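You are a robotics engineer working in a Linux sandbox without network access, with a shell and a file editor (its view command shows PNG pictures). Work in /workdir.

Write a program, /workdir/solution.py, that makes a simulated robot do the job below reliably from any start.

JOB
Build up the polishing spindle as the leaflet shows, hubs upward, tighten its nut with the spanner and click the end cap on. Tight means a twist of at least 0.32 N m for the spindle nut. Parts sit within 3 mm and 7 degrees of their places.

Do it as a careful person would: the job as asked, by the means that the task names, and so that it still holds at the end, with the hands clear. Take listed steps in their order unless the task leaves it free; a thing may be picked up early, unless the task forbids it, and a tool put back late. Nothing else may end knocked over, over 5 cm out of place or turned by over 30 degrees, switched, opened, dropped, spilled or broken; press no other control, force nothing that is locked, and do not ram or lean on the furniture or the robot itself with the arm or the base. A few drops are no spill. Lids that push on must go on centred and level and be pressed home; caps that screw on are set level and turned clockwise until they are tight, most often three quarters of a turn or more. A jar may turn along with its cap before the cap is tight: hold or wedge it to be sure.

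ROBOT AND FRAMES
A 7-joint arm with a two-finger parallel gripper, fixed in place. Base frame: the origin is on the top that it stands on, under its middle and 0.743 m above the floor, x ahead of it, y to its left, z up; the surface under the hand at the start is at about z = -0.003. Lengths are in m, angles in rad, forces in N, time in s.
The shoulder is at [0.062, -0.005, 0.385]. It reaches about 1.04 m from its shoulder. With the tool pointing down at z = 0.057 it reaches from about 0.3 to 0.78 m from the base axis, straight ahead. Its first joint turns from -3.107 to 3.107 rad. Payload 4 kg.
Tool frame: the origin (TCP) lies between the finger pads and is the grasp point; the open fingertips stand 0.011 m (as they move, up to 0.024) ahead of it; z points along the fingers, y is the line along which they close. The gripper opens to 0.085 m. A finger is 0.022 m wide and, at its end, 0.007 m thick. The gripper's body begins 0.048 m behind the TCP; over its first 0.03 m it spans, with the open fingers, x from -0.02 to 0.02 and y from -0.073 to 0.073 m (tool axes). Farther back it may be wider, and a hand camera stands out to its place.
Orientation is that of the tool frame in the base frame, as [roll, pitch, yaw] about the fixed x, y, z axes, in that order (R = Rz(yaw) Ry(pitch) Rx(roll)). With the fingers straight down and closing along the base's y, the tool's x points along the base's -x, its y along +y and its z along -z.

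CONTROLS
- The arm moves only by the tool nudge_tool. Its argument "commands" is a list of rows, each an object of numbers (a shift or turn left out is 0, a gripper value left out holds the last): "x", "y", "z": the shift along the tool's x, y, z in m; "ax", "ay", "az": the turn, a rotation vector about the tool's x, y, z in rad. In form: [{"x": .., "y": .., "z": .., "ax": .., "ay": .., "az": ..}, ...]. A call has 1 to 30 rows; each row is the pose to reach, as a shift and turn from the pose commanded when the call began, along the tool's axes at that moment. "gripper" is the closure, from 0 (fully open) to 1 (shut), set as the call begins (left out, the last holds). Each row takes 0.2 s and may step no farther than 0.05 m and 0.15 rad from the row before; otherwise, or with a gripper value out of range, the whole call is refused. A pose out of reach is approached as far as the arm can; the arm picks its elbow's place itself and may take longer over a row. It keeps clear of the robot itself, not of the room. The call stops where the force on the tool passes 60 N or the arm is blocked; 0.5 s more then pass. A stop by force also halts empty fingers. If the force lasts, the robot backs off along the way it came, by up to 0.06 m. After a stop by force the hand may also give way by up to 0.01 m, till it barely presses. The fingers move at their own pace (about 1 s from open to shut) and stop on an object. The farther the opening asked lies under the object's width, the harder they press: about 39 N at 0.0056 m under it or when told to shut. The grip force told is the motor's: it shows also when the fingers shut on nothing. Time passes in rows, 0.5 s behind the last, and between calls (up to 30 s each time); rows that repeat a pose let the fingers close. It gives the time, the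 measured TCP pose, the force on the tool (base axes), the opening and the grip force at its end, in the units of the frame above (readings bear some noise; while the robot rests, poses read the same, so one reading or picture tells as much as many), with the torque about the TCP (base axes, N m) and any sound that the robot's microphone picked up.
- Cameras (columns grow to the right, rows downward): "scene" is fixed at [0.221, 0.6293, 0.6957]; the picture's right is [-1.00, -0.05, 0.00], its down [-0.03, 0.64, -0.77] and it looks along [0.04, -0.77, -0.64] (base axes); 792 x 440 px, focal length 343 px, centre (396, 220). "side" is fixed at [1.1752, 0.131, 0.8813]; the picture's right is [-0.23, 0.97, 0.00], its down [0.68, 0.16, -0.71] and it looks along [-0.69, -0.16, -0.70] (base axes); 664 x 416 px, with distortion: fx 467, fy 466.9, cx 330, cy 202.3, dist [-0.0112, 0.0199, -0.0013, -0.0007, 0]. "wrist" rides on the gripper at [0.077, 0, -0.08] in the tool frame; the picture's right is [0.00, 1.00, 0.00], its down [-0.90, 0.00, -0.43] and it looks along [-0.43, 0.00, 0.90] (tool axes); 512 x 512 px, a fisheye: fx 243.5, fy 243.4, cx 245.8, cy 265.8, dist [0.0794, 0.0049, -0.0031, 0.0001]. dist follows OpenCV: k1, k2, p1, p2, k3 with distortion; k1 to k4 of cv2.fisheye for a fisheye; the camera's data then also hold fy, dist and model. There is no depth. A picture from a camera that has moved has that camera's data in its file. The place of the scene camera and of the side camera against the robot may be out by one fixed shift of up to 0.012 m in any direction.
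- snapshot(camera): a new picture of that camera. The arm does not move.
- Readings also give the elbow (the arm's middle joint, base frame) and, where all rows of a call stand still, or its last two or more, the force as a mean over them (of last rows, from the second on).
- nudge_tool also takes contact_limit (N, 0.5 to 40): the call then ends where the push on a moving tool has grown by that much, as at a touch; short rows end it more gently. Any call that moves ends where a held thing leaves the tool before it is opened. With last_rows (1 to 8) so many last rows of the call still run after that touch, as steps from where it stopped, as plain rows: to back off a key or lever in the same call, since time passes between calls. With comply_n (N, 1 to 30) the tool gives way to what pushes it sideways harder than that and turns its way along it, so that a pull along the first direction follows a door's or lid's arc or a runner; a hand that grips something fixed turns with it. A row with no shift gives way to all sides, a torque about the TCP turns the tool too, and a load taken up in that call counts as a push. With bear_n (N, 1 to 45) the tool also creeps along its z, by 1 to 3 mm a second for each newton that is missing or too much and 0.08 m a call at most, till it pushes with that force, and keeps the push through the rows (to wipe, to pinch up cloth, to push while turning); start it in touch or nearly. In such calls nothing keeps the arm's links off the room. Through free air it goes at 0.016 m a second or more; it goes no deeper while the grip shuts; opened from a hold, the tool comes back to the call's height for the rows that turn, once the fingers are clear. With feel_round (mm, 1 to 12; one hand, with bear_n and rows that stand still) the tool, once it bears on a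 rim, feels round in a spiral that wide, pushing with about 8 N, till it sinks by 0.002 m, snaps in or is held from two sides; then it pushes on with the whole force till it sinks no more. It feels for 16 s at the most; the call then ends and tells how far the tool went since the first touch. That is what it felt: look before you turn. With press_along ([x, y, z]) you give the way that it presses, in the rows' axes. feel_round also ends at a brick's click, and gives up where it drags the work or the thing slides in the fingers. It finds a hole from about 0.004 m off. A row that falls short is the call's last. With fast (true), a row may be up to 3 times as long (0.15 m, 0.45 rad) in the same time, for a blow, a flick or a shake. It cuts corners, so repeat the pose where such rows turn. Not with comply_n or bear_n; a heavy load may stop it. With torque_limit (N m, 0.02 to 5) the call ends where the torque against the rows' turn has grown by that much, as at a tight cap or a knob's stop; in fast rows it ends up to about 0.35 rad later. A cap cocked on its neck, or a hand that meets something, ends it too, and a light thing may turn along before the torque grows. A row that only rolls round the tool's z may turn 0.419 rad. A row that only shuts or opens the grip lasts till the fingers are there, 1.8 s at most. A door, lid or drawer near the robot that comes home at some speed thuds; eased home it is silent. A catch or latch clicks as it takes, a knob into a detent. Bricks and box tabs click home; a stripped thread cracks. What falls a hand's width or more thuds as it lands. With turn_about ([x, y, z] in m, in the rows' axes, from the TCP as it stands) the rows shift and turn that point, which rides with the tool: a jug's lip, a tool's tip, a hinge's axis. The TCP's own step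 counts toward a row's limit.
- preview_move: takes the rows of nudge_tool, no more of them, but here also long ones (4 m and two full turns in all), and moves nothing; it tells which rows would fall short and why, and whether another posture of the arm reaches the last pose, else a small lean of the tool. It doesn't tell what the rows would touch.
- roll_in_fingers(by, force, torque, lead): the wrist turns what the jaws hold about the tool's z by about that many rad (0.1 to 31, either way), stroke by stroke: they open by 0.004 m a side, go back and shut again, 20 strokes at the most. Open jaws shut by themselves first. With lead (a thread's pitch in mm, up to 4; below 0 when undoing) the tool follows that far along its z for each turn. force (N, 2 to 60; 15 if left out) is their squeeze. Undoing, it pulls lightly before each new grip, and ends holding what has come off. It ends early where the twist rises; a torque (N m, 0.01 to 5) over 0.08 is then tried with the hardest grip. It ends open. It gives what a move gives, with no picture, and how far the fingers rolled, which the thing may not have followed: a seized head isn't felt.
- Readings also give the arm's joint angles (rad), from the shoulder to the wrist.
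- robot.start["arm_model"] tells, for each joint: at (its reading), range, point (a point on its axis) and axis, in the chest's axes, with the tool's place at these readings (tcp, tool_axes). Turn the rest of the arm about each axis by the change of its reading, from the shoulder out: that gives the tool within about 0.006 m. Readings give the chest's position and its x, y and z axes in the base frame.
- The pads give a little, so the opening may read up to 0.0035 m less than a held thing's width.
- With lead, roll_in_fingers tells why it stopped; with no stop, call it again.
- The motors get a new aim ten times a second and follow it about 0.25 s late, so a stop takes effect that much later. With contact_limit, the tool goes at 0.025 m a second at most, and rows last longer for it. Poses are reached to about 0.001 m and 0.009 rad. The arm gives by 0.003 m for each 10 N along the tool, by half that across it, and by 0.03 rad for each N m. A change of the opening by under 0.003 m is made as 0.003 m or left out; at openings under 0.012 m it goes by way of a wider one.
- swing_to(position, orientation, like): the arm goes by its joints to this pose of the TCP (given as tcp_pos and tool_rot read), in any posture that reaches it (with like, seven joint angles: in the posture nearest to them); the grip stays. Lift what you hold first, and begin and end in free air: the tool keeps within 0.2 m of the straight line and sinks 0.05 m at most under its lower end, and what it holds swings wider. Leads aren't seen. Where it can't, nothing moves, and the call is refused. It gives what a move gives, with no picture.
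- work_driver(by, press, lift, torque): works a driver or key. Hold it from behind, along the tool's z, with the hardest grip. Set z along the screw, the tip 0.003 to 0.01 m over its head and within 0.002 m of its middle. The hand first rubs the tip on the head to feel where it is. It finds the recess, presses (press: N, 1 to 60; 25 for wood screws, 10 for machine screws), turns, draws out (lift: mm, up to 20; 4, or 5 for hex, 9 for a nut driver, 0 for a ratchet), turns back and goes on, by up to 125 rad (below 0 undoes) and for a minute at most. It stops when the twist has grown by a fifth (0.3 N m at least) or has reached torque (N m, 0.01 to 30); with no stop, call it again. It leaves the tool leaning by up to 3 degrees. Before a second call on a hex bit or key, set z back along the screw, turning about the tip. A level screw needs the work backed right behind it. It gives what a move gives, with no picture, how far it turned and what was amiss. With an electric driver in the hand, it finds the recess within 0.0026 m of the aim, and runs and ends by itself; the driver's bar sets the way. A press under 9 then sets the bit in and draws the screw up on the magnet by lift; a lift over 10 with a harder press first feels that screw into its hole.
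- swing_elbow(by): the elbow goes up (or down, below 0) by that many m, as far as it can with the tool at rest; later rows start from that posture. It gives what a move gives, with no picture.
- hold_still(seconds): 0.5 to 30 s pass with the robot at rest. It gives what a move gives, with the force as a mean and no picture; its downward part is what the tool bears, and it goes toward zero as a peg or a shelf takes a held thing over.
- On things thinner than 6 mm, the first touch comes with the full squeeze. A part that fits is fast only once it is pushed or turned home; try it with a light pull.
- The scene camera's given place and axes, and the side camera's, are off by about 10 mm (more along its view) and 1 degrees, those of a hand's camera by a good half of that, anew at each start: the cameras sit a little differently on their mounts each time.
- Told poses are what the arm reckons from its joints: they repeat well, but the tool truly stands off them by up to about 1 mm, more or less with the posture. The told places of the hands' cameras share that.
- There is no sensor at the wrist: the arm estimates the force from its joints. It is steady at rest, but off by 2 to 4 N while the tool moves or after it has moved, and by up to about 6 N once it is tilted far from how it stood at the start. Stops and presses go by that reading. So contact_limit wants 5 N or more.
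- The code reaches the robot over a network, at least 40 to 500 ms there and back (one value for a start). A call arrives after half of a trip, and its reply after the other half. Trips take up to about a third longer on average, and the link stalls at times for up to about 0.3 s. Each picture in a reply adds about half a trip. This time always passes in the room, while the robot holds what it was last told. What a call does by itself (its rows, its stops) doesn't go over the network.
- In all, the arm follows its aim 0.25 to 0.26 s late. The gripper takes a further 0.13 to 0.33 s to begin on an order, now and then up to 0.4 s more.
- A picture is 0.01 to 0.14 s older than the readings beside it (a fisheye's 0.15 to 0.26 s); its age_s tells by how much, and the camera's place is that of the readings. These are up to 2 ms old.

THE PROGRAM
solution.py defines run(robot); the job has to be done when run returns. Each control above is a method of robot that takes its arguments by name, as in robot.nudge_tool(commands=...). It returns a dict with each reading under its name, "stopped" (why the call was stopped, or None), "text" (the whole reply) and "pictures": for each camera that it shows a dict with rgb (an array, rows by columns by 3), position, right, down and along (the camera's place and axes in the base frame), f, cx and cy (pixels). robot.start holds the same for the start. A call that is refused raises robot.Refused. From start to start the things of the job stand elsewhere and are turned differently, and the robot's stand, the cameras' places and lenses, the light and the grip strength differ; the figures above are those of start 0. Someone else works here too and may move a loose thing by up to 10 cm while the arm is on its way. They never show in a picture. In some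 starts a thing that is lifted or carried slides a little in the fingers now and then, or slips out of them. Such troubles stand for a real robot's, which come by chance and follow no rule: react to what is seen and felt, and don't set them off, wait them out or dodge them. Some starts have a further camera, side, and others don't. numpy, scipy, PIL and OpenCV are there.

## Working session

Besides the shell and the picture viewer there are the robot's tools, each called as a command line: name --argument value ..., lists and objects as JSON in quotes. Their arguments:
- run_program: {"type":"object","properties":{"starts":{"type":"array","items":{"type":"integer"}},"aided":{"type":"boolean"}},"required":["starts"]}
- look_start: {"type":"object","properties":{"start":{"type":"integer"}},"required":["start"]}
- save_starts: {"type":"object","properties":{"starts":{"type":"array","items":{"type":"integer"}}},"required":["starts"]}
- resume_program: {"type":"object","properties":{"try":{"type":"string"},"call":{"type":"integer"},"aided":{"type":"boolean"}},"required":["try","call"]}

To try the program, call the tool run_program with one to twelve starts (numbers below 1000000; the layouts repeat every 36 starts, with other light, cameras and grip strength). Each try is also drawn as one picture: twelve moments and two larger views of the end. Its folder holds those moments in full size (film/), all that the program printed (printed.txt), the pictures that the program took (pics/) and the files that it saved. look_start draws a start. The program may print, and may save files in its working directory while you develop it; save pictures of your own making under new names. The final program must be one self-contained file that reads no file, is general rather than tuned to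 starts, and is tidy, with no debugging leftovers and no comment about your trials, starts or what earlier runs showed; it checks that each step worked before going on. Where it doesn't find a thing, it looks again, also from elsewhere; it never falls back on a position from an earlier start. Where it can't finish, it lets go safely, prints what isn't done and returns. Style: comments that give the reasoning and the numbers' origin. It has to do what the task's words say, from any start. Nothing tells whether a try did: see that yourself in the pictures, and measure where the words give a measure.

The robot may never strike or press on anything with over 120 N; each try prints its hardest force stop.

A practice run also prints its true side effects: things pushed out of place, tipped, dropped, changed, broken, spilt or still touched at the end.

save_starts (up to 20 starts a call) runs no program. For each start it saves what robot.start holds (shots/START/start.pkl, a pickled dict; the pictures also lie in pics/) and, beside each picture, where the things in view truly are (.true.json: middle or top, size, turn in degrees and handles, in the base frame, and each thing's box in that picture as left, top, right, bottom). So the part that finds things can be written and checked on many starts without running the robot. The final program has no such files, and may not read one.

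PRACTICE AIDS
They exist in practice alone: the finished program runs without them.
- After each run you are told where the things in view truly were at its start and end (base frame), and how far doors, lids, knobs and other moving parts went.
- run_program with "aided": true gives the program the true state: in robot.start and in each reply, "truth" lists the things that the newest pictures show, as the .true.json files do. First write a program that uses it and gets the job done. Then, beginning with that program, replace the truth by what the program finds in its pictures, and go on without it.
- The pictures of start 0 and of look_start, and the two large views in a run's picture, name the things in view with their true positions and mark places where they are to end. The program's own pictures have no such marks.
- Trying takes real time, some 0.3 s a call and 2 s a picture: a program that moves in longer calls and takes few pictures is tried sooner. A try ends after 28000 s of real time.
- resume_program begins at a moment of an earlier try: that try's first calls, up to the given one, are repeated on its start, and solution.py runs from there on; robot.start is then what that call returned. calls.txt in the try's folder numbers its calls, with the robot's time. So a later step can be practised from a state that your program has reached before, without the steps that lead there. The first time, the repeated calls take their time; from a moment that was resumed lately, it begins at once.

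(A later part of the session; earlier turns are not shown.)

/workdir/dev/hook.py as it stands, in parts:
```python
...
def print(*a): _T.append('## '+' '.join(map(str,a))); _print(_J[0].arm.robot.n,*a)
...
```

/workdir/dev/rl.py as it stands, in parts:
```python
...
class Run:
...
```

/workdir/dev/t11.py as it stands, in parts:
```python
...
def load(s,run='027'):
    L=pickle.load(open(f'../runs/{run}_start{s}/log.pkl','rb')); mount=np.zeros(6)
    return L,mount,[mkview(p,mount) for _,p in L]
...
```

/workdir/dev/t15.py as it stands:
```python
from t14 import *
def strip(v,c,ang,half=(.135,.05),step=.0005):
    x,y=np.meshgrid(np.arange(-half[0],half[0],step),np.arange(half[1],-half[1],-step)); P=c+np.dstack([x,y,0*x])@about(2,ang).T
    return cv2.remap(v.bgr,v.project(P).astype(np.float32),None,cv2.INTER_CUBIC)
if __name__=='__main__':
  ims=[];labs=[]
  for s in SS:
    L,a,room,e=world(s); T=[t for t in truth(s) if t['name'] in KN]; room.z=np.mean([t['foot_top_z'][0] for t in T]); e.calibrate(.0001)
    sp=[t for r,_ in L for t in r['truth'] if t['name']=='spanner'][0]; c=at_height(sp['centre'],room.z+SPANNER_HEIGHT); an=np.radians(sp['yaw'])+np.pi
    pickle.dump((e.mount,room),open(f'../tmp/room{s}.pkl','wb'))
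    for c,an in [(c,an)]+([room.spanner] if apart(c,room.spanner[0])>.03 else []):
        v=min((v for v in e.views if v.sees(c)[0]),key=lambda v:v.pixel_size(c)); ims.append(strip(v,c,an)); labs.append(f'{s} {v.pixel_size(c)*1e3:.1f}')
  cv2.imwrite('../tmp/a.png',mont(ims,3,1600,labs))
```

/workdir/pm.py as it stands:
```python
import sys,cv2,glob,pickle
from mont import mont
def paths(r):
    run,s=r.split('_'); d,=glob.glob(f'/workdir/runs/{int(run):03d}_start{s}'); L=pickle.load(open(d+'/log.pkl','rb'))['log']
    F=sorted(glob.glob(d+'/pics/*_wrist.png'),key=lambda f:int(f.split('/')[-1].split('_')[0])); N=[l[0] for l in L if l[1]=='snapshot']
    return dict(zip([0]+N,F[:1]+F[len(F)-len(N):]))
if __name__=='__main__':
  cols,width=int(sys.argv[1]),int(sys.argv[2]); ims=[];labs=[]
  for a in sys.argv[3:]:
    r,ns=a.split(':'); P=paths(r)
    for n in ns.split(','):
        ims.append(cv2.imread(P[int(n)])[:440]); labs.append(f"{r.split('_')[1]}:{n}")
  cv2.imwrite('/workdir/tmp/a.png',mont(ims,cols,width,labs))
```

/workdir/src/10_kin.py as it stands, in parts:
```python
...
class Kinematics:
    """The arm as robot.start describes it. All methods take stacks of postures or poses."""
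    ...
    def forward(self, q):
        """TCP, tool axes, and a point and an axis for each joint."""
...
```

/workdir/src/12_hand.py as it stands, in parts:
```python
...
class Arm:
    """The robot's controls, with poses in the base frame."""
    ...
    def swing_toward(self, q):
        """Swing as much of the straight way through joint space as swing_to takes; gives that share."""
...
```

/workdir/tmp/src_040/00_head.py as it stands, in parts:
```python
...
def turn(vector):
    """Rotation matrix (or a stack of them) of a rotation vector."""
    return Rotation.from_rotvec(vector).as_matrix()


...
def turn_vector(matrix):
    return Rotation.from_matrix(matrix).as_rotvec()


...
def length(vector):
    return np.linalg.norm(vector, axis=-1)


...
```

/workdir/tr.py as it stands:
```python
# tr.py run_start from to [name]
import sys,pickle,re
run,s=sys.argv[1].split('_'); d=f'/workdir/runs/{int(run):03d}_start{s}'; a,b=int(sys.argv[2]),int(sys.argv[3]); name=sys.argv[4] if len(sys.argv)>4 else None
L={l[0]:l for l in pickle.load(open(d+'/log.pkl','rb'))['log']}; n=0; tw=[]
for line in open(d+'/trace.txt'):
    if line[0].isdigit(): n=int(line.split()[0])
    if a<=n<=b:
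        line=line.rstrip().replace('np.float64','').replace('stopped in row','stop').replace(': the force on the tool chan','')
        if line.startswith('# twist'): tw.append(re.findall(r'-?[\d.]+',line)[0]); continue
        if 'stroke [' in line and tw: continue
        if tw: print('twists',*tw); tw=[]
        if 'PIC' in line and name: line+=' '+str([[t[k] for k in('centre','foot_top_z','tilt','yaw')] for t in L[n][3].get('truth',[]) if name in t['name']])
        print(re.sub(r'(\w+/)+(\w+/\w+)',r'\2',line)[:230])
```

View /workdir/tmp/a.png

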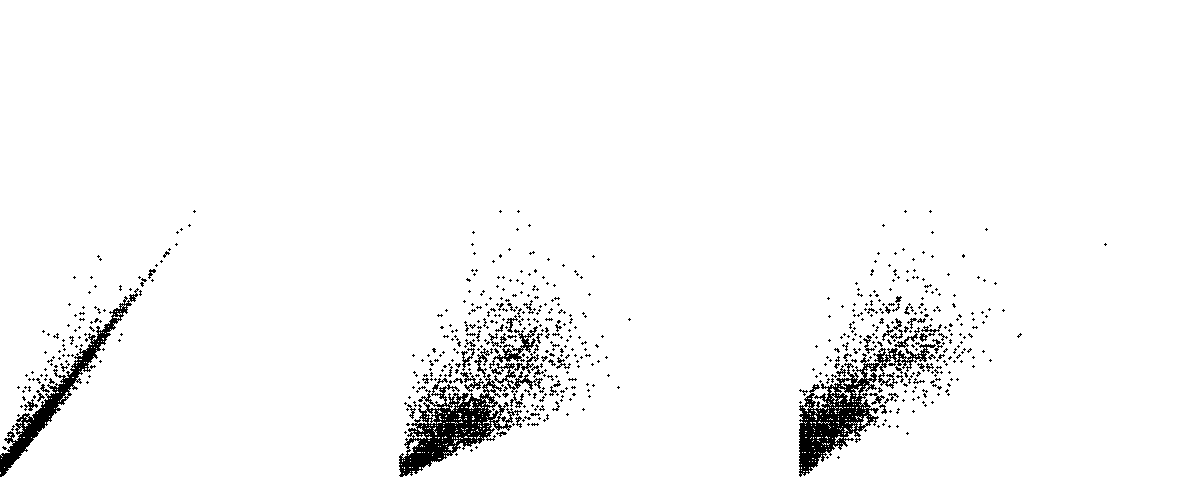

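```bash
cd /workdir/dev; cat > t83.py <<'E'
import pickle,numpy as np
np.set_printoptions(precision=2,suppress=True,linewidth=190)
R=[x for x in pickle.load(open('/workdir/tmp/sw.pkl','rb')) if x['name'] not in('40_8',) and x['stop'] and 'left' in x['stop']]
for x in R:
    d=x['like']-x['q0']; k=np.argmax(abs(d)); s=(x['q1']-x['q0'])[k]/d[k]
    print(x['name'],x['n'],'span %.2f dev %.3f share %.2f'%(abs(d[k]),x['dev'],s),x['q1']-x['q0']-s*d)
E
python t83.py; cat ../mk.sh; cat x3.py | head -30; grep -n "^18[5-8]" ../runs/047_start160/calls.txt | cut -c1-400
```

```text
35_19 292 span 0.64 dev 0.026 share 0.07 [-0.    0.   -0.01 -0.    0.01 -0.01 -0.  ]
35_23 158 span 0.48 dev 0.023 share 0.76 [-0.02  0.   -0.02 -0.    0.    0.02  0.02]
37_19 966 span 0.74 dev 0.020 share 0.29 [ 0.   -0.01 -0.01  0.01  0.01  0.   -0.02]
37_22 329 span 0.58 dev 0.012 share 0.45 [-0.01 -0.   -0.01 -0.    0.01  0.   -0.01]
37_22 398 span 0.99 dev 0.052 share 0.73 [-0.07 -0.   -0.1   0.02 -0.    0.    0.02]
37_30 63 span 0.40 dev 0.013 share 0.41 [-0.    0.   -0.01  0.01  0.01  0.04  0.02]
37_30 224 span 0.45 dev 0.014 share 0.05 [-0.03  0.   -0.02  0.05  0.01 -0.02 -0.04]
37_32 426 span 1.02 dev 0.084 share 0.44 [ 0.02  0.08 -0.04 -0.16  0.   -0.14  0.22]
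40_5 371 span 0.48 dev 0.021 share -0.00 [ 0.  0.  0. -0.  0.  0.  0.]
40_9 339 span 1.01 dev 0.029 share 0.34 [ 0.04 -0.02  0.01 -0.01  0.03 -0.05  0.  ]
40_19 179 span 0.54 dev 0.023 share 0.45 [-0.01  0.   -0.01  0.02 -0.03  0.01  0.03]
40_19 297 span 0.49 dev 0.023 share 0.74 [-0.    0.   -0.    0.   -0.01  0.01  0.01]
40_22 176 span 0.20 dev 0.002 share -0.00 [0. 0. 0. 0. 0. 0. 0.]
40_23 199 span 0.30 dev 0.007 share 0.90 [-0.01 -0.   -0.02  0.    0.02  0.01 -0.01]
40_26 251 span 0.53 dev 0.011 share 0.40 [ 0.01  0.    0.01 -0.    0.   -0.    0.  ]
40_35 194 span 0.52 dev 0.021 share 0.26 [-0.    0.    0.01  0.01  0.02 -0.03 -0.01]
40_35 407 span 1.31 dev 0.075 share 0.12 [ 0.07 -0.08  0.02  0.    0.03 -0.15 -0.16]
42_8 269 span 0.60 dev 0.025 share -0.00 [-0.  0. -0. -0.  0. -0.  0.]
42_114 246 span 0.76 dev 0.049 share 0.24 [ 0.02  0.02  0.02 -0.03 -0.   -0.04  0.  ]
42_120 290 span 0.20 dev 0.002 share 1.03 [ 0.01  0.    0.01  0.    0.01  0.   -0.01]
42_125 207 span 0.53 dev 0.027 share 0.44 [ 0.01  0.    0.   -0.    0.01  0.04 -0.03]
42_127 312 span 0.72 dev 0.028 share 0.00 [ 0.  0.  0. -0. -0. -0.  0.]
47_165 248 span 0.46 dev 0.019 share 0.50 [ 0.    0.    0.01  0.01 -0.01  0.01  0.01]
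#!/bin/sh
cd /workdir; cat src/*.py "$@" > solution.py; python -m py_compile solution.py

def _tip(job,part):
    f=job.fitter
    f.close_on(part,*f.approach(part,TIPPING_LEANS)); lean=f.held.lean-np.sign(f.held.lean)*np.pi/2
    f.held=Held(part.kind,pad_point(lean,2*part.kind.radius),lean); return f.set_down()
def _run(robot):
    job=_job(robot); f,arm,room=job.fitter,job.arm,job.room; room.fallen|={CAP,SPACER}
    for kind,n in ((CAP,1),(CAP,2),(CAP,1),(CAP,2),(SPACER,1),(SPACER,1)):
      try:
        f.wanted=kind; part=_tip(job,f.candidates(kind)[0])
        if n==2:
            part=f.see_again(part,job.eyes.look(part.place,.17,bearing(arm.axes[:,0]),.45)); part.angle+=np.pi; part=_tip(job,part)
        room.parts.remove(part); job.recover(Slipped('x')); t=_tr(f,kind.name,part.place)
        print(kind.name,n,'true tilt',t and t['tilt'],[(p.toppled,round(float(p.score),2)) for p in room.parts if p.kind is kind])
        ok=job.persist(Step('take '+kind.name,lambda:f.take(kind,THREADING_LEANS if kind in STACK else [0.0]),3))
        if not ok: break
        part=f.set_down(); job.eyes.note(job.eyes.picture()); t=_tr(f,kind.name,part.place); print('  in the end tilt',t and t['tilt'])
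      except Trouble as e: print('harness',e)
185:185 417.2 s nudge_tool
186:186 419.5 s swing_to
187:187 424.1 s swing_to
188:188 425.1 s nudge_tool
```

```bash
cd /workdir/dev; cat > t83.py <<'E'
from rl import *
np.set_printoptions(precision=3,suppress=True,linewidth=190)
R=[x for x in pickle.load(open('/workdir/tmp/sw.pkl','rb')) if x['name'] not in('40_8','42_114') and x['stop']]
kin=Kinematics(Run('47_160').start)
for x in R:
    if x['dev']<.02: continue
    way=np.linspace(x['q0'],x['like'],201); p,M=kin.forward(way)[:2]; p1,M1=kin.forward(x['q1'][None])[:2]
    s=np.linspace(0,1,201); pl=np.linspace(p[0],p[-1],201); Ml=M[0]@turn(np.outer(s,turn_vector(M[0].T@M[-1])))
    out=[]
    for P,MM in ((p,M),(pl,Ml)):
        e=length(P-p1); a=length(turn_vector(MM@M1[0].T)); k=np.argmin(e+.2*a); out+=[s[k],e[k],a[k]]
    print(x['name'],x['n'],'dev %.3f | joint s %.2f e %.3f a %.2f | line s %.2f e %.3f a %.2f'%(x['dev'],*out),x['stop'][:20])
E
python t83.py
```

```text
35_19 292 dev 0.026 | joint s 0.08 e 0.002 a 0.01 | line s 0.09 e 0.009 a 0.01 the held thing left 
35_23 158 dev 0.023 | joint s 0.72 e 0.002 a 0.03 | line s 0.73 e 0.020 a 0.01 the held thing left 
37_19 966 dev 0.020 | joint s 0.30 e 0.004 a 0.02 | line s 0.26 e 0.013 a 0.04 the held thing left 
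37_22 398 dev 0.052 | joint s 0.74 e 0.004 a 0.07 | line s 0.75 e 0.037 a 0.07 the held thing left 
37_26 316 dev 0.104 | joint s 0.69 e 0.134 a 0.32 | line s 0.72 e 0.164 a 0.26 the force on the too
37_32 426 dev 0.084 | joint s 0.50 e 0.001 a 0.16 | line s 0.48 e 0.084 a 0.10 the held thing left 
40_5 371 dev 0.021 | joint s 0.00 e 0.002 a 0.00 | line s 0.00 e 0.002 a 0.00 the held thing left 
40_9 339 dev 0.029 | joint s 0.43 e 0.002 a 0.07 | line s 0.41 e 0.029 a 0.01 the held thing left 
40_19 179 dev 0.023 | joint s 0.45 e 0.001 a 0.02 | line s 0.47 e 0.022 a 0.04 the held thing left 
40_19 297 dev 0.023 | joint s 0.73 e 0.001 a 0.01 | line s 0.73 e 0.019 a 0.01 the held thing left 
40_35 194 dev 0.021 | joint s 0.24 e 0.007 a 0.03 | line s 0.24 e 0.022 a 0.03 the held thing left 
40_35 407 dev 0.075 | joint s 0.10 e 0.001 a 0.11 | line s 0.12 e 0.029 a 0.04 the held thing left 
42_8 269 dev 0.025 | joint s 0.00 e 0.001 a 0.00 | line s 0.00 e 0.001 a 0.00 the held thing left 
42_125 207 dev 0.027 | joint s 0.41 e 0.001 a 0.04 | line s 0.40 e 0.027 a 0.01 the held thing left 
42_127 312 dev 0.028 | joint s 0.00 e 0.000 a 0.00 | line s 0.00 e 0.000 a 0.00 the held thing left 
47_160 28 dev 0.136 | joint s 0.89 e 0.064 a 0.20 | line s 0.81 e 0.066 a 0.09 the force on the too
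47_160 29 dev 0.024 | joint s 0.10 e 0.007 a 0.09 | line s 0.17 e 0.012 a 0.04 the force on the too
47_160 187 dev 0.124 | joint s 0.40 e 0.071 a 0.77 | line s 0.58 e 0.125 a 0.77 the force on the too
```

```bash
cd /workdir/dev; cat > t83.py <<'E'
from rl import *
np.set_printoptions(precision=3,suppress=True,linewidth=190)
R=[x for x in pickle.load(open('/workdir/tmp/sw.pkl','rb')) if x['name'] not in('40_8','42_114') and x['stop']]
kin=Kinematics(Run('47_160').start)
for x in R:
    if x['dev']<.01: continue
    way=np.linspace(x['q0'],x['like'],201); p,M=kin.forward(way)[:2]; p1,M1=kin.forward(x['q1'][None])[:2]
    s=np.linspace(0,1,201); Ml=M[0]@turn(np.outer(s,turn_vector(M[0].T@M[-1])))
    e=length(p-p1); a=length(turn_vector(M@M1[0].T)); b=length(turn_vector(Ml@M1[0].T)); k=e.argmin()
    if k: print(x['name'],x['n'],'dev %.3f | pos s %.2f e %.3f | joint-rot s %.2f a %.3f | slerp s %.2f a %.3f | dt %.1f of %.1f'%(x['dev'],s[k],e.min(),s[a.argmin()],a.min(),s[b.argmin()],b.min(),x['dt'],.8+2.9*abs(x['like']-x['q0']).max()),'rot',turn_vector(M[k].T@M1[0]),'dq',x['q1']-way[k])
E
python t83.py
```

```text
35_19 292 dev 0.026 | pos s 0.08 e 0.002 | joint-rot s 0.09 a 0.004 | slerp s 0.12 a 0.001 | dt 1.5 of 2.7 rot [ 0.004  0.002 -0.003] dq [-0.004  0.004 -0.011 -0.004  0.009 -0.008 -0.009]
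35_23 158 dev 0.023 | pos s 0.72 e 0.002 | joint-rot s 0.71 a 0.034 | slerp s 0.70 a 0.008 | dt 1.9 of 2.2 rot [ 0.001 -0.033 -0.013] dq [-0.028 -0.015 -0.024 -0.005 -0.006  0.01   0.035]
37_19 966 dev 0.020 | pos s 0.30 e 0.003 | joint-rot s 0.29 a 0.013 | slerp s 0.30 a 0.024 | dt 1.9 of 2.9 rot [ 0.017  0.006 -0.001] dq [-0.004 -0.006 -0.008  0.009  0.019  0.009 -0.012]
37_22 329 dev 0.012 | pos s 0.46 e 0.000 | joint-rot s 0.46 a 0.005 | slerp s 0.47 a 0.009 | dt 1.8 of 2.5 rot [ 0.005 -0.001 -0.   ] dq [-0.007 -0.002 -0.01   0.003  0.008 -0.006 -0.008]
37_22 398 dev 0.052 | pos s 0.74 e 0.004 | joint-rot s 0.75 a 0.071 | slerp s 0.74 a 0.069 | dt 3.0 of 3.7 rot [-0.051  0.05  -0.007] dq [-0.073  0.    -0.092  0.015 -0.004 -0.019  0.019]
37_26 316 dev 0.104 | pos s 0.27 e 0.044 | joint-rot s 0.88 a 0.131 | slerp s 0.88 a 0.147 | dt 3.7 of 4.2 rot [-0.349 -0.055  0.839] dq [ 0.298 -0.028  0.076  0.044 -0.192  0.442 -0.858]
37_30 63 dev 0.013 | pos s 0.44 e 0.012 | joint-rot s 0.54 a 0.054 | slerp s 1.00 a 0.056 | dt 1.6 of 2.0 rot [-0.015  0.045 -0.025] dq [-0.001  0.013 -0.006  0.013  0.012  0.026  0.011]
37_30 224 dev 0.014 | pos s 0.06 e 0.022 | joint-rot s 0.24 a 0.089 | slerp s 0.26 a 0.089 | dt 1.4 of 2.1 rot [0.012 0.063 0.069] dq [-0.026  0.003 -0.021  0.047  0.011 -0.022 -0.037]
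37_32 426 dev 0.084 | pos s 0.50 e 0.001 | joint-rot s 0.49 a 0.160 | slerp s 0.48 a 0.097 | dt 3.5 of 3.8 rot [-0.124  0.001 -0.102] dq [ 0.016  0.074 -0.025 -0.162 -0.064 -0.198  0.186]
40_9 339 dev 0.029 | pos s 0.43 e 0.002 | joint-rot s 0.41 a 0.071 | slerp s 0.41 a 0.009 | dt 2.2 of 3.7 rot [0.009 0.071 0.014] dq [ 0.047  0.046  0.009 -0.     0.03  -0.057 -0.095]
40_19 179 dev 0.023 | pos s 0.45 e 0.001 | joint-rot s 0.42 a 0.014 | slerp s 0.45 a 0.043 | dt 2.0 of 2.4 rot [-0.011  0.012  0.003] dq [-0.007  0.002 -0.012  0.016 -0.031  0.007  0.033]
40_19 297 dev 0.023 | pos s 0.73 e 0.001 | joint-rot s 0.72 a 0.005 | slerp s 0.70 a 0.008 | dt 2.2 of 2.2 rot [-0.007  0.001 -0.001] dq [-0.002 -0.    -0.003  0.005 -0.006  0.008  0.005]
40_26 251 dev 0.011 | pos s 0.39 e 0.001 | joint-rot s 0.40 a 0.006 | slerp s 0.40 a 0.036 | dt 1.6 of 2.3 rot [ 0.    -0.006  0.002] dq [ 0.011 -0.002  0.012 -0.002 -0.001 -0.002 -0.004]
40_35 194 dev 0.021 | pos s 0.24 e 0.007 | joint-rot s 0.17 a 0.022 | slerp s 0.15 a 0.028 | dt 1.5 of 2.3 rot [0.026 0.001 0.003] dq [ 0.003 -0.009  0.008  0.012  0.012 -0.026 -0.011]
40_35 407 dev 0.075 | pos s 0.10 e 0.001 | joint-rot s 0.07 a 0.095 | slerp s 0.10 a 0.032 | dt 1.8 of 4.6 rot [-0.055 -0.095  0.021] dq [ 0.074 -0.082  0.012 -0.022  0.051 -0.143 -0.163]
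42_125 207 dev 0.027 | pos s 0.41 e 0.001 | joint-rot s 0.38 a 0.038 | slerp s 0.39 a 0.006 | dt 1.9 of 2.3 rot [ 0.004 -0.037  0.013] dq [ 0.018 -0.02   0.005 -0.003  0.022  0.027 -0.052]
47_160 28 dev 0.136 | pos s 0.83 e 0.062 | joint-rot s 0.96 a 0.190 | slerp s 0.83 a 0.088 | dt 7.3 of 8.3 rot [ 0.159 -0.012  0.168] dq [ 0.024 -0.056 -0.051 -0.     0.124  0.111 -0.271]
47_160 29 dev 0.024 | pos s 0.07 e 0.006 | joint-rot s 0.18 a 0.049 | slerp s 0.21 a 0.015 | dt 2.0 of 3.5 rot [ 0.023 -0.067 -0.073] dq [-0.037 -0.058 -0.068 -0.064  0.046  0.195  0.01 ]
47_160 187 dev 0.124 | pos s 0.26 e 0.052 | joint-rot s 0.82 a 0.506 | slerp s 1.00 a 0.562 | dt 4.6 of 7.7 rot [-0.239  0.135  0.885] dq [ 0.021  0.141 -0.223  0.063 -0.565 -0.069 -0.537]
47_165 248 dev 0.019 | pos s 0.50 e 0.005 | joint-rot s 0.49 a 0.008 | slerp s 0.59 a 0.012 | dt 1.7 of 2.1 rot [-0.004  0.006 -0.005] dq [ 0.001  0.001  0.013  0.01  -0.006  0.009  0.007]
```

```bash
cd /workdir/dev; python - <<'E'
from rl import *
r=Run('47_160'); print(r.L[187][4])
open('x4.py','w').write(f'''
def run(robot):
    a={r.L[187][4]!r}
    arm=Arm(robot); q0=arm.joints
    r=robot.swing_to(**a); print(r['text'])
''')
E
cd ..; ./mk.sh dev/x4.py
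```

```text
{'position': [0.525343101325493, 0.11627578800489025, 0.18898415080927686], 'like': [0.6439643991523851, 0.9365793200825335, -0.12434397764872279, 2.43073, -0.9205734019696592, -1.3088702215853765, -0.535972483251519], 'orientation': [-2.483185994651702, -0.9561460096298919, -0.9965623974177547]}
```

resume_program --try "047_start160" --call 186

```text
start 160: the program ran to its end; ended at 424 s after 1 calls; force stops 3, the hardest at 81 N; side effects: none; picture: runs/048_start160/film.png
truly, at the start (base frame, m): shaft collar middle [0.679, -0.102, 0.006], turned 19.0 degrees; flange middle [0.822, -0.387, 0.004], turned 11.0 degrees; felt wheel middle [0.754, -0.313, 0.014], turned 132.0 degrees; flange middle [0.409, 0.157, 0.004], turned -59.0 degrees; spacer middle [0.651, -0.024, 0.009], turned -73.0 degrees; flange middle [0.571, -0.203, 0.004], turned 41.0 degrees; brush wheel middle [0.612, -0.36, 0.014], turned -7.0 degrees; flange middle [0.424, -0.126, 0.004], turned -123.0 degrees; spacer middle [0.336, 0.254, 0.009], turned 5.0 degrees; flange middle [0.796, -0.107, 0.004], turned 36.0 degrees; mop wheel middle [0.352, 0.018, 0.014], turned 126.0 degrees; flange middle [0.454, 0.073, 0.004], turned 142.0 degrees; thrust washer middle [0.596, 0.033, 0.004], turned -154.0 degrees; spindle nut middle [0.571, 0.077, 0.005], turned 33.0 degrees; end cap middle [0.317, -0.216, 0.009], turned 144.0 degrees
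truly, at the end (base frame, m): shaft collar middle [0.513, -0.068, 0.036], turned -21.0 degrees; flange middle [0.513, -0.068, 0.046], turned 102.0 degrees; felt wheel middle [0.512, -0.068, 0.065], turned -167.0 degrees; flange middle [0.409, 0.157, 0.004], turned -59.0 degrees; spacer middle [0.513, -0.068, 0.097], turned -62.0 degrees; flange middle [0.512, -0.068, 0.11], turned 42.0 degrees; brush wheel middle [0.513, -0.068, 0.129], turned 74.0 degrees; flange middle [0.424, -0.126, 0.004], turned -123.0 degrees; spacer middle [0.336, 0.254, 0.009], turned 5.0 degrees; flange middle [0.513, -0.068, 0.083], turned 77.0 degrees; mop wheel middle [0.352, 0.018, 0.014], turned 126.0 degrees; flange middle [0.454, 0.073, 0.004], turned 142.0 degrees; thrust washer middle [0.596, 0.033, 0.004], turned -154.0 degrees; spindle nut middle [0.571, 0.077, 0.005], turned 33.0 degrees; end cap middle [0.317, -0.216, 0.009], turned 144.0 degrees
t: 424.1
tcp_pos: [0.5932, -0.0471, 0.2779]
tool_rot: [-1.993, -0.52, -1.281]
wrist_force: [1.0, -0.5, 3.3]
ft_torque: [-0.14, 0.49, 0.02]
opening: 0.0629
grip_force: 0.1
joint angles: [-0.396, 0.731, -0.162, 2.492, 0.295, -1.244, -0.876]
elbow: [0.3161, -0.1131, 0.6991]
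chest position: [0.0002, 0.0002, 0.3848]
chest axes: [[1.0, 0.0004, -0.0001], [-0.0004, 1.0, 0.0], [0.0001, 0.0, 1.0]]
stops so far: 3, the hardest at 81 N
stopped: the force on the tool passed its limit at 81 N (the readings are from after the stop); the commanded pose is now the measured one
```

```bash
cd /workdir; ls -la runs/048_start160/film | head -20; python -c "
from PIL import Image
im=Image.open('runs/048_start160/film.png'); print(im.size)"
```

```text
total 2896
drwxr-xr-x 2 agent agent   4096 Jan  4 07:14 .
drwxr-xr-x 3 agent agent   4096 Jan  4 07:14 ..
-rw-r--r-- 1 agent agent 275135 Jan  1  1970 00_0s.png
-rw-r--r-- 1 agent agent 240335 Jan  1  1970 01_21s.png
-rw-r--r-- 1 agent agent 238302 Jan  1  1970 02_46s.png
-rw-r--r-- 1 agent agent 239947 Jan  1  1970 03_80s.png
-rw-r--r-- 1 agent agent 237157 Jan  1  1970 04_104s.png
-rw-r--r-- 1 agent agent 237736 Jan  1  1970 05_150s.png
-rw-r--r-- 1 agent agent 236489 Jan  1  1970 06_166s.png
-rw-r--r-- 1 agent agent 238203 Jan  1  1970 07_207s.png
-rw-r--r-- 1 agent agent 236773 Jan  1  1970 08_250s.png
-rw-r--r-- 1 agent agent 237981 Jan  1  1970 09_306s.png
-rw-r--r-- 1 agent agent 237993 Jan  1  1970 10_360s.png
-rw-r--r-- 1 agent agent 270931 Jan  1  1970 11_424s.png
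(1280, 1000)
```

View /workdir/runs/048_start160/film.png

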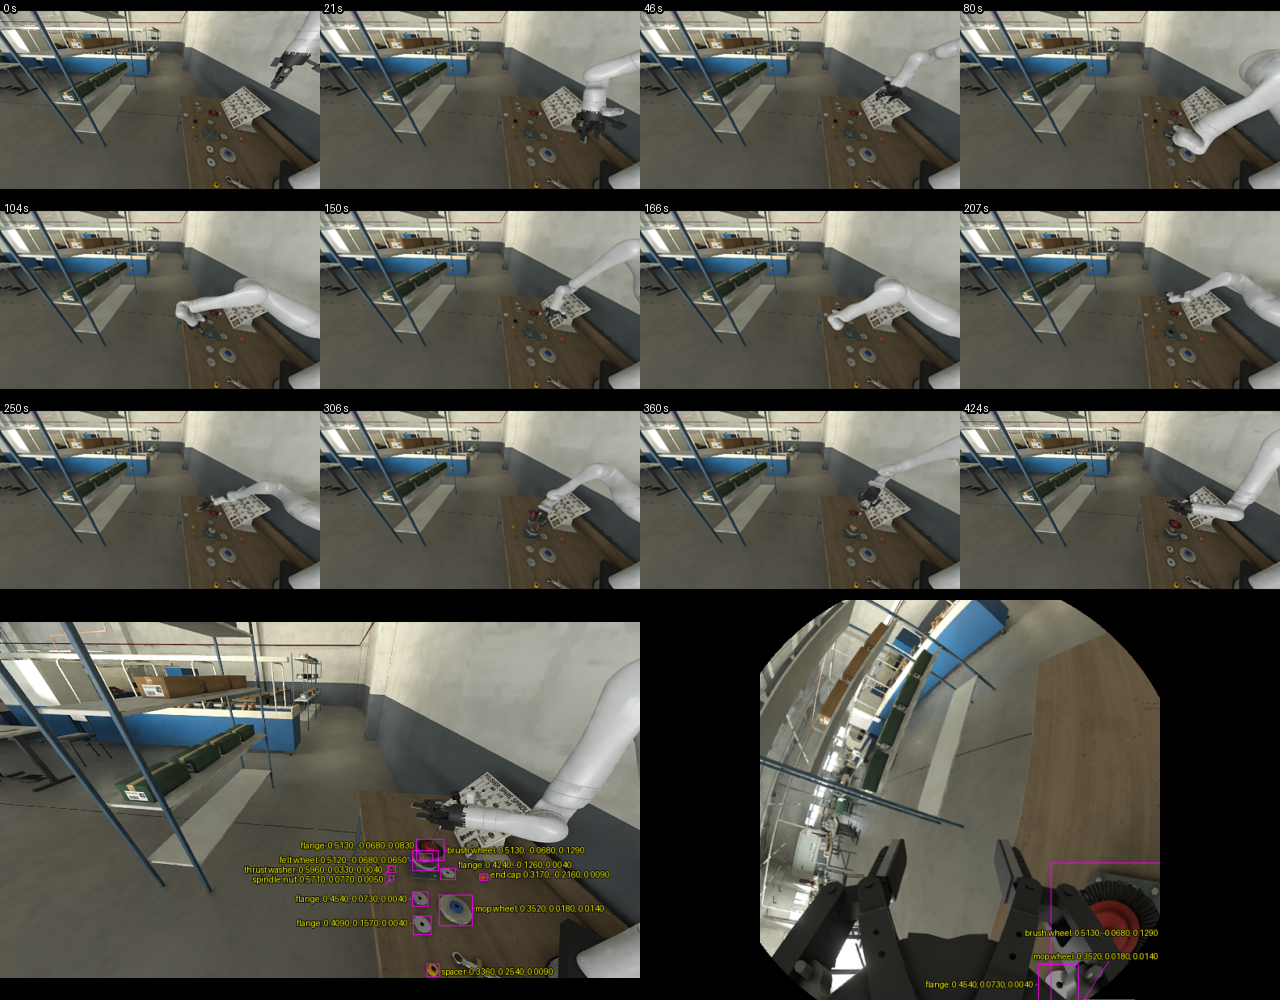

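```bash
cd /workdir/dev; cat > x4.py <<'E'

def run(robot):
    like=np.array([0.6439643991523851, 0.9365793200825335, -0.12434397764872279, 2.43073, -0.9205734019696592, -1.3088702215853765, -0.535972483251519])
    arm=Arm(robot); q0=arm.joints
    for n in (8,4,2):
      for s in list(np.arange(1,n+1)/n)+list(1-np.arange(1,n+1)/n):
        t=arm.reply['t']; q=q0+s*(like-q0); sh=arm.swing_toward(q); print(n,s,sh,round(arm.reply['t']-t,1),(arm.joints-q).round(2),arm.force,arm.reply['stopped'])
        if arm.reply['stopped']: return
    d=np.array([0,-.4,0,0,0,0,0])
    for q in (q0+d,like+d,q0+d):
        t=arm.reply['t']; sh=arm.swing_toward(q); print(sh,round(arm.reply['t']-t,1),(arm.joints-q).round(2),arm.force,arm.reply['stopped'])
    print(arm.reply['text'])
E
cd ..; ./mk.sh dev/x4.py
```

```text
(no output)
```

resume_program --try "047_start160" --call 186

```text
start 160: the program ran to its end; ended at 503 s after 31 calls; force stops 0; side effects: none; picture: runs/049_start160/film.png
truly, at the start (base frame, m): shaft collar middle [0.679, -0.102, 0.006], turned 19.0 degrees; flange middle [0.822, -0.387, 0.004], turned 11.0 degrees; felt wheel middle [0.754, -0.313, 0.014], turned 132.0 degrees; flange middle [0.409, 0.157, 0.004], turned -59.0 degrees; spacer middle [0.651, -0.024, 0.009], turned -73.0 degrees; flange middle [0.571, -0.203, 0.004], turned 41.0 degrees; brush wheel middle [0.612, -0.36, 0.014], turned -7.0 degrees; flange middle [0.424, -0.126, 0.004], turned -123.0 degrees; spacer middle [0.336, 0.254, 0.009], turned 5.0 degrees; flange middle [0.796, -0.107, 0.004], turned 36.0 degrees; mop wheel middle [0.352, 0.018, 0.014], turned 126.0 degrees; flange middle [0.454, 0.073, 0.004], turned 142.0 degrees; thrust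 washer middle [0.596, 0.033, 0.004], turned -154.0 degrees; spindle nut middle [0.571, 0.077, 0.005], turned 33.0 degrees; end cap middle [0.317, -0.216, 0.009], turned 144.0 degrees
truly, at the end (base frame, m): felt wheel middle [0.512, -0.068, 0.065], turned -167.0 degrees; flange middle [0.409, 0.157, 0.004], turned -59.0 degrees; brush wheel middle [0.513, -0.068, 0.129], turned 74.0 degrees; flange middle [0.424, -0.126, 0.004], turned -123.0 degrees; spacer middle [0.336, 0.254, 0.009], turned 5.0 degrees; flange middle [0.513, -0.068, 0.083], turned 77.0 degrees; mop wheel middle [0.352, 0.018, 0.014], turned 126.0 degrees; flange middle [0.454, 0.073, 0.004], turned 142.0 degrees; thrust washer middle [0.596, 0.033, 0.004], turned -154.0 degrees; spindle nut middle [0.571, 0.077, 0.005], turned 33.0 degrees; end cap middle [0.317, -0.216, 0.009], turned 144.0 degrees
0.01] [ 1.7 -0.6  4.2] None
8 0.625 1 1.7 [ 0.    0.    0.    0.    0.   -0.01  0.  ] [ 0.6 -1.4  3.9] None
8 0.75 1 1.8 [ 0.    0.    0.    0.   -0.   -0.01 -0.  ] [-0.1 -0.2  1.9] None
8 0.875 1 1.7 [ 0.    0.    0.   -0.   -0.01 -0.01 -0.  ] [-0.7 -0.7  2.6] None
8 1.0 1 1.7 [-0. -0. -0.  0.  0. -0.  0.] [ 1.4 -2.3  2.4] None
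8 0.875 1 1.8 [ 0.    0.    0.01  0.    0.   -0.   -0.01] [0.4 0.1 2.3] None
8 0.75 1 1.7 [ 0.   -0.    0.01 -0.    0.   -0.   -0.  ] [ 0.2 -0.6  2. ] None
8 0.625 1 1.7 [ 0.   -0.    0.   -0.   -0.    0.   -0.01] [-0.5 -1.1  3.5] None
8 0.5 1 1.7 [ 0.01  0.    0.01 -0.    0.01 -0.   -0.01] [-1.3 -1.2  3.2] None
8 0.375 1 1.8 [ 0.01 -0.    0.01 -0.    0.01  0.   -0.01] [0.8 0.1 2.1] None
8 0.25 1 1.7 [ 0.01 -0.    0.01  0.   -0.   -0.   -0.  ] [-0.2 -1.1  3.4] None
8 0.125 1 1.7 [-0.02 -0.   -0.02 -0.   -0.    0.02 -0.  ] [-0.2 -1.9  1.8] None
8 0.0 1 1.7 [ 0.02  0.    0.02  0.    0.   -0.02 -0.  ] [1.2 0.4 1.9] None
4 0.25 1 2.8 [-0.03  0.   -0.03 -0.   -0.01  0.01  0.01] [ 0.8 -0.4  1.8] None
4 0.5 1 2.6 [-0.01 -0.   -0.02 -0.   -0.    0.01  0.01] [ 0.4 -1.8  3. ] None
4 0.75 1 2.5 [ 0.   -0.    0.   -0.   -0.   -0.   -0.01] [-0.1 -1.6  1.9] None
4 1.0 1 2.6 [-0.01  0.   -0.01  0.   -0.   -0.01  0.  ] [0.6 0.3 1.9] None
4 0.75 1 2.6 [ 0.01 -0.    0.01 -0.   -0.    0.   -0.01] [ 0.7 -1.6  1.5] None
4 0.5 1 2.6 [-0.02  0.   -0.02 -0.   -0.    0.    0.01] [ 1.2 -0.6  3.5] None
4 0.25 1 2.6 [ 0.03  0.    0.04  0.   -0.   -0.02 -0.02] [0.5 0.  2.6] None
4 0.0 1 2.6 [-0.01  0.   -0.01  0.    0.    0.    0.  ] [-0.7 -0.3  2.4] None
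2 0.5 1 4.3 [-0.02  0.   -0.03 -0.    0.    0.01  0.02] [ 0.9 -0.8  3.1] None
2 1.0 1 4.3 [-0.    0.   -0.    0.   -0.   -0.01  0.  ] [-0.8 -0.9  2.9] None
2 0.5 1 4.3 [-0.01 -0.   -0.01 -0.    0.    0.01  0.  ] [-0.9  0.   3. ] None
2 0.0 1 4.3 [ 0. -0.  0.  0. -0.  0. -0.] [ 0.5 -1.1  2.2] None
1 1.8 [-0.   -0.   -0.01  0.    0.    0.   -0.01] [ 0.3 -0.9  2.5] None
1 7.8 [ 0.   -0.    0.   -0.   -0.01  0.01  0.01] [-0.4 -1.5  2.8] None
1 7.7 [ 0.11 -0.    0.12  0.    0.01 -0.01 -0.01] [ 0.3 -0.8  3.5] None
t: 502.5
tcp_pos: [0.4785, -0.0796, 0.4614]
tool_rot: [2.241, -1.074, 1.278]
wrist_force: [0.3, -0.8, 3.5]
ft_torque: [-0.25, 0.52, 0.04]
opening: 0.0629
grip_force: 0.0
joint angles: [-0.668, 0.068, 0.244, 2.429, 1.475, -1.138, -0.278]
elbow: [0.0801, -0.0229, 0.805]
chest position: [0.0001, 0.0, 0.3848]
chest axes: [[1.0, 0.0, 0.0], [0.0, 1.0, 0.0], [0.0, 0.0, 1.0]]
stops so far: 2, the hardest at 70 N
```

```bash
cd /workdir/dev; cat > t83.py <<'E'
from rl import *
np.set_printoptions(precision=3,suppress=True,linewidth=190)
R=[x for x in pickle.load(open('/workdir/tmp/sw.pkl','rb')) if x['name'] not in('40_8','42_114') and x['stop']]
kin=Kinematics(Run('47_160').start)
def arc(a,b,s):
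    ax=np.cross(a,b); an=np.arctan2(length(ax),a@b); return turn(np.outer(s,ax/length(ax)*an))@a
for x in R:
    if x['dev']<.01: continue
    way=np.linspace(x['q0'],x['like'],201); p,M=kin.forward(way)[:2]; p1,M1=kin.forward(x['q1'][None])[:2]
    s=np.linspace(0,1,201); Ml=M[0]@turn(np.outer(s,turn_vector(M[0].T@M[-1])))
    e=length(p-p1); k=e.argmin()
    u=arc(M[0][2],M[-1][2],s); z=arc(M[0][:,2],M[-1][:,2],s)
    if k: print(x['name'],x['n'],'s %.2f e %.3f'%(s[k],e.min()),'base rot from joint',turn_vector(M1[0]@M[k].T),'from slerp',turn_vector(M1[0]@Ml[k].T),'up arc %.3f (%.3f)'%(length(u[k]-M1[0][2]),length(u-M1[0][2]).min()),'z arc %.3f'%length(z[k]-M1[0][:,2]))
E
python t83.py
```

```text
35_19 292 s 0.08 e 0.002 base rot from joint [-0.002  0.     0.005] from slerp [ 0.003 -0.     0.009] up arc 0.004 (0.001) z arc 0.007
35_23 158 s 0.72 e 0.002 base rot from joint [0.029 0.018 0.009] from slerp [ 0.004 -0.006  0.009] up arc 0.006 (0.006) z arc 0.013
37_19 966 s 0.30 e 0.003 base rot from joint [ 0.001 -0.012  0.013] from slerp [ 0.017 -0.017 -0.002] up arc 0.020 (0.019) z arc 0.022
37_22 329 s 0.46 e 0.000 base rot from joint [ 0.002 -0.004  0.   ] from slerp [0.008 0.003 0.003] up arc 0.008 (0.003) z arc 0.009
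37_22 398 s 0.74 e 0.004 base rot from joint [ 0.067  0.025 -0.   ] from slerp [ 0.061  0.029 -0.014] up arc 0.006 (0.004) z arc 0.101
37_26 316 s 0.27 e 0.044 base rot from joint [ 0.234  0.378 -0.795] from slerp [ 0.24   0.334 -0.774] up arc 0.417 (0.168) z arc 0.328
37_30 63 s 0.44 e 0.012 base rot from joint [0.002 0.054 0.003] from slerp [-0.002  0.055  0.011] up arc 0.055 (0.055) z arc 0.050
37_30 224 s 0.06 e 0.022 base rot from joint [ 0.025  0.085 -0.033] from slerp [ 0.025  0.085 -0.034] up arc 0.089 (0.089) z arc 0.065
37_32 426 s 0.50 e 0.001 base rot from joint [-0.16  -0.003 -0.01 ] from slerp [-0.096  0.001 -0.044] up arc 0.004 (0.004) z arc 0.276
40_9 339 s 0.43 e 0.002 base rot from joint [-0.027 -0.067 -0.002] from slerp [ 0.004 -0.008 -0.018] up arc 0.004 (0.003) z arc 0.031
40_19 179 s 0.45 e 0.001 base rot from joint [ 0.004 -0.012 -0.01 ] from slerp [ 0.015 -0.04  -0.007] up arc 0.043 (0.026) z arc 0.047
40_19 297 s 0.73 e 0.001 base rot from joint [-0.002 -0.004 -0.005] from slerp [-0.001 -0.007 -0.008] up arc 0.007 (0.007) z arc 0.013
40_26 251 s 0.39 e 0.001 base rot from joint [-0.006  0.003 -0.001] from slerp [-0.034  0.012 -0.001] up arc 0.037 (0.016) z arc 0.019
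40_35 194 s 0.24 e 0.007 base rot from joint [ 0.007 -0.016  0.019] from slerp [ 0.005 -0.026  0.015] up arc 0.026 (0.016) z arc 0.028
40_35 407 s 0.10 e 0.001 base rot from joint [-0.067  0.089 -0.014] from slerp [-0.012  0.029  0.006] up arc 0.003 (0.002) z arc 0.041
42_125 207 s 0.41 e 0.001 base rot from joint [-0.013  0.037 -0.005] from slerp [-0.003 -0.004 -0.009] up arc 0.004 (0.002) z arc 0.015
47_160 28 s 0.83 e 0.062 base rot from joint [0.225 0.04  0.035] from slerp [ 0.084 -0.021  0.018] up arc 0.097 (0.067) z arc 0.076
47_160 29 s 0.07 e 0.006 base rot from joint [-0.053  0.072  0.049] from slerp [-0.076  0.066  0.041] up arc 0.102 (0.024) z arc 0.070
47_160 187 s 0.26 e 0.052 base rot from joint [ 0.731  0.181 -0.541] from slerp [ 0.846  0.082 -0.558] up arc 0.811 (0.552) z arc 0.230
47_165 248 s 0.50 e 0.005 base rot from joint [-0.008  0.003 -0.001] from slerp [0.005 0.012 0.013] up arc 0.013 (0.011) z arc 0.010
```

```bash
cd /workdir/dev; cat > t84.py <<'E'
from rl import *
np.set_printoptions(precision=3,suppress=True,linewidth=190)
R=[x for x in pickle.load(open('/workdir/tmp/sw.pkl','rb')) if x['name'] not in('40_8','42_114')]
kin=Kinematics(Run('47_160').start)
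def arc(a,b,s):
    ax=np.cross(a,b); an=np.arctan2(length(ax),a@b); return turn(np.outer(s,ax/(1e-9+length(ax))*an))@a
def dev(a,b):
    M=kin.forward(np.linspace(a,b,9))[1]; u=np.linspace(M[0,2],M[-1,2],9); u/=length(u)[:,None]
    return length(arc(M[0,2],M[-1,2],np.linspace(0,1,9))-M[:,2]).max(), length(u[4]-M[4,2])
D=[]
for x in R:
    if x['name'][:2]=='47' or x['stop']:
        d=dev(x['q0'],x['like']); D.append(d)
        if x['stop']: print(x['name'],x['n'],np.array(d),x['stop'][:14])
D=np.array(D); print(len(D),np.percentile(D,[25,50,75,90,99,100],axis=0).T)
for t in (.03,.04,.05,.08): print(t,np.ceil(np.sqrt(D[:,0]/t)).mean())
E
python t84.py
```

```text
35_19 292 [0.015 0.015] the held thing
35_23 158 [0.043 0.043] the held thing
37_19 966 [0.017 0.017] the held thing
37_22 329 [0.01 0.01] the held thing
37_22 398 [0.089 0.089] the held thing
37_26 316 [0.176 0.176] the force on t
37_30 63 [0.005 0.005] the held thing
37_30 224 [0.002 0.002] the held thing
37_32 426 [0.156 0.156] the held thing
40_5 371 [0.03 0.03] the held thing
40_9 339 [0.07 0.07] the held thing
40_19 179 [0.031 0.031] the held thing
40_19 297 [0.004 0.004] the held thing
40_22 176 [0. 0.] the held thing
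40_23 199 [0.005 0.005] the held thing
40_26 251 [0.031 0.031] the held thing
40_35 194 [0.013 0.013] the held thing
40_35 407 [0.304 0.304] the held thing
42_8 269 [0.029 0.029] the held thing
42_120 290 [0.001 0.001] the held thing
42_125 207 [0.044 0.044] the held thing
42_127 312 [0.041 0.041] the held thing
47_160 28 [0.302 0.302] the force on t
47_160 29 [0.108 0.108] the force on t
47_160 187 [0.227 0.227] the force on t
47_165 248 [0.015 0.015] the held thing
1368 [[0.005 0.025 0.078 0.177 0.371 0.806]
 [0.005 0.025 0.077 0.177 0.371 0.806]]
0.03 1.6666666666666667
0.04 1.5204678362573099
0.05 1.4232456140350878
0.08 1.2595029239766082
```

```bash
cd /workdir; python tr.py 47_125 425 470 | cut -c1-200; grep -n "##" runs/047_start125/trace.txt | cut -c1-200; python tr.py 47_147 328 342 | cut -c1-200
```

```text
425 978 tighten/take [258.1 -208.8 41.4] F[-2 -0 -4] o18.2
426 980 tighten/take [293.6 -229.2 41.0] F[-3 -1 -2] o18.2
427 983 tighten/take [293.0 -228.5 181.6] F[-4 -2 -2] o18.2
428 985 swing/swing_toward [292.2 -229.1 311.0] F[-4 -1 -2] o18.2
429 992 swing/swing_toward [603.1 190.3 111.9] F[-2 -1 -3] o18.2
430 995 swing/swing_toward [706.7 120.3 99.2] F[-2 -2 -3] o18.2
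431 1000 swing/swing_toward [500.8 66.8 298.0] F[-2 -2 -2] o18.2
433 PIC follow_slot/picture
# follow_slot slot[-92.5 -4.0 -1.0] side 1 pitch 0.1 yaw -84.4 true yaw -84.0 tilt 2 dc[1.7 -0.1 2.7] ft[-4.3 8.7]
434 1003 stroke/face_nut [502.8 61.2 250.5] F[-3 -1 -1] o18.2
436 PIC follow_slot/picture
# follow_slot slot[-92.7 -4.0 -1.8] side 1 pitch 0.0 yaw -84.1 true yaw -83.0 tilt 2 dc[2.2 -0.4 3.0] ft[-3.0 10.0]
# see_nut 35.4 23.0
437 1006 swing/swing_toward [502.1 60.8 309.9] F[-2 -1 -4] o18.2
438 1009 swing/swing_toward [704.7 -73.3 309.9] F[-4 -0 -2] o17.9
439 1012 swing/swing_toward [767.1 -162.0 344.7] F[-1 0 -2] o17.9
440 1014 swing/swing_toward [720.9 -192.2 326.6] F[-2 -1 -3] o17.9
441 1016 swing/swing_toward [677.2 -200.0 310.5] F[-2 -0 -2] o17.9
442 1019 swing/swing_toward [448.8 -208.3 300.0] F[-1 -2 -5] o17.9
444 PIC follow_slot/picture
# follow_slot slot[-93.8 -4.0 -2.2] side 1 pitch 0.1 yaw 49.8 true yaw 51.0 tilt 2 dc[1.2 -1.6 -2.3] ft[-12.3 7.7]
445 1022 stroke/face_nut [451.2 -203.7 251.0] F[-2 -3 -3] o17.9
447 PIC follow_slot/picture
# follow_slot slot[-93.7 -4.0 -2.2] side 1 pitch -0.1 yaw 49.6 true yaw 50.0 tilt 2 dc[0.6 -2.0 -2.0] ft[-12.0 8.0]
# see_nut 26.0 23.0
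448 1025 swing/swing_toward [450.9 -203.8 380.6] F[-3 -2 -2] o17.9
449 1030 swing/swing_toward [688.9 -95.4 420.1] F[-1 -3 -5] o17.9
450 1032 swing/swing_toward [636.6 -36.9 405.5] F[-3 -1 -2] o17.9
451 1035 swing/swing_toward [480.4 -2.3 380.0] F[-2 0 -3] o17.9
452 1037 swing/swing_toward [490.3 65.2 299.9] F[-4 -3 -3] o17.9
454 PIC follow_slot/picture
# follow_slot slot[-93.4 -4.0 -1.9] side 1 pitch 0.1 yaw -80.0 true yaw -79.0 tilt 2 dc[1.3 -0.4 -0.9] ft[-11.9 9.1]
455 1040 stroke/face_nut [491.8 59.0 251.1] F[-3 -0 -1] o17.9
457 PIC follow_slot/picture
# follow_slot slot[-93.9 -4.0 -2.2] side 1 pitch 0.1 yaw -80.2 true yaw -79.0 tilt 2 dc[1.6 -0.0 -1.1] ft[-11.1 8.9]
# see_nut 55.8 23.0
# face_nut 55.8 23.0 [-1.1 1.8 234.0] pull 0.45
458 1044 stroke/engage [428.2 -3.5 241.5] F[-2 -0 -3] o17.9  out of reach, approached as far as the arm can: row 12 (row 12: joint 4 at its end (1 is a
## Trying to tighten the nut: row 1 steps farther than a row can; nothing moved.
459 1047 swing/swing_toward [298.1 -205.9 184.1] F[-2 0 -1] o17.9
460 1050 recover/lay_down [297.9 -204.5 43.6] F[-4 -2 -1] o17.9
461 1052 recover/lay_down [258.3 -204.5 43.4] F[-5 -1 -2] o17.9
462 1055 recover/lay_down [257.9 -204.5 24.8] F[-4 -1 -0] o17.9 stop 9g
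463 1056 lay_down/jaws [257.9 -204.5 24.8] F[-4 -2 -1] o35.5
464 1057 lay_down/shift [258.2 -204.7 45.0] F[-5 -1 -2] o35.5
465 1058 lay_down/shift [262.4 -175.1 71.3] F[-2 -2 -1] o35.5
466 1060 look/jaws [262.6 -175.3 70.9] F[-2 -2 -2] o85.1
467 1064 swing/swing_toward [358.9 -143.0 188.0] F[-3 -2 -1] o85.1
468 1067 swing/swing_toward [333.8 -134.6 310.1] F[-4 -0 -1] o85.1
469 1073 swing/swing_toward [545.1 -11.1 262.8] F[-3 0 -2] o85.1
166:## Trying to put on the flange (step 7): it slipped out of the fingers.
364:## Trying to run the nut down: something lies in the way to the spindle nut.
483:## Trying to tighten the nut: row 1 steps farther than a row can; nothing moved.
767:## The spindle is built up.
328 PIC pick/picture
329 662 pick/close_on [593.3 -92.3 38.8] F[0 2 2] o30.4
330 663 pick/close_on [592.4 -92.3 32.1] F[-2 3 2] o30.4
331 665 pick/close_on [593.1 -92.5 19.8] F[1 2 2] o30.4 stop 8g
332 666 pick/close_on [591.8 -92.9 20.8] F[0 3 2] o30.4
333 668 close_on/jaws [591.9 -93.0 20.8] F[0 3 2] o8.8
334 669 close_on/jaws [591.9 -93.0 20.8] F[0 3 2] o30.1
335 670 pick/close_on [592.6 -92.7 81.0] F[-2 0 2] o30.1
337 PIC close_on/picture
## Trying to run the nut down: the fingers did not get hold of the spindle nut.
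338 673 approach/jaws [592.6 -93.1 80.6] F[-2 1 1] o30.1
339 674 swing/swing_toward [554.4 -24.8 80.6] F[-1 0 1] o30.1
341 PIC pick/picture
342 678 pick/close_on [554.4 -24.7 38.6] F[0 2 -1] o30.1
```

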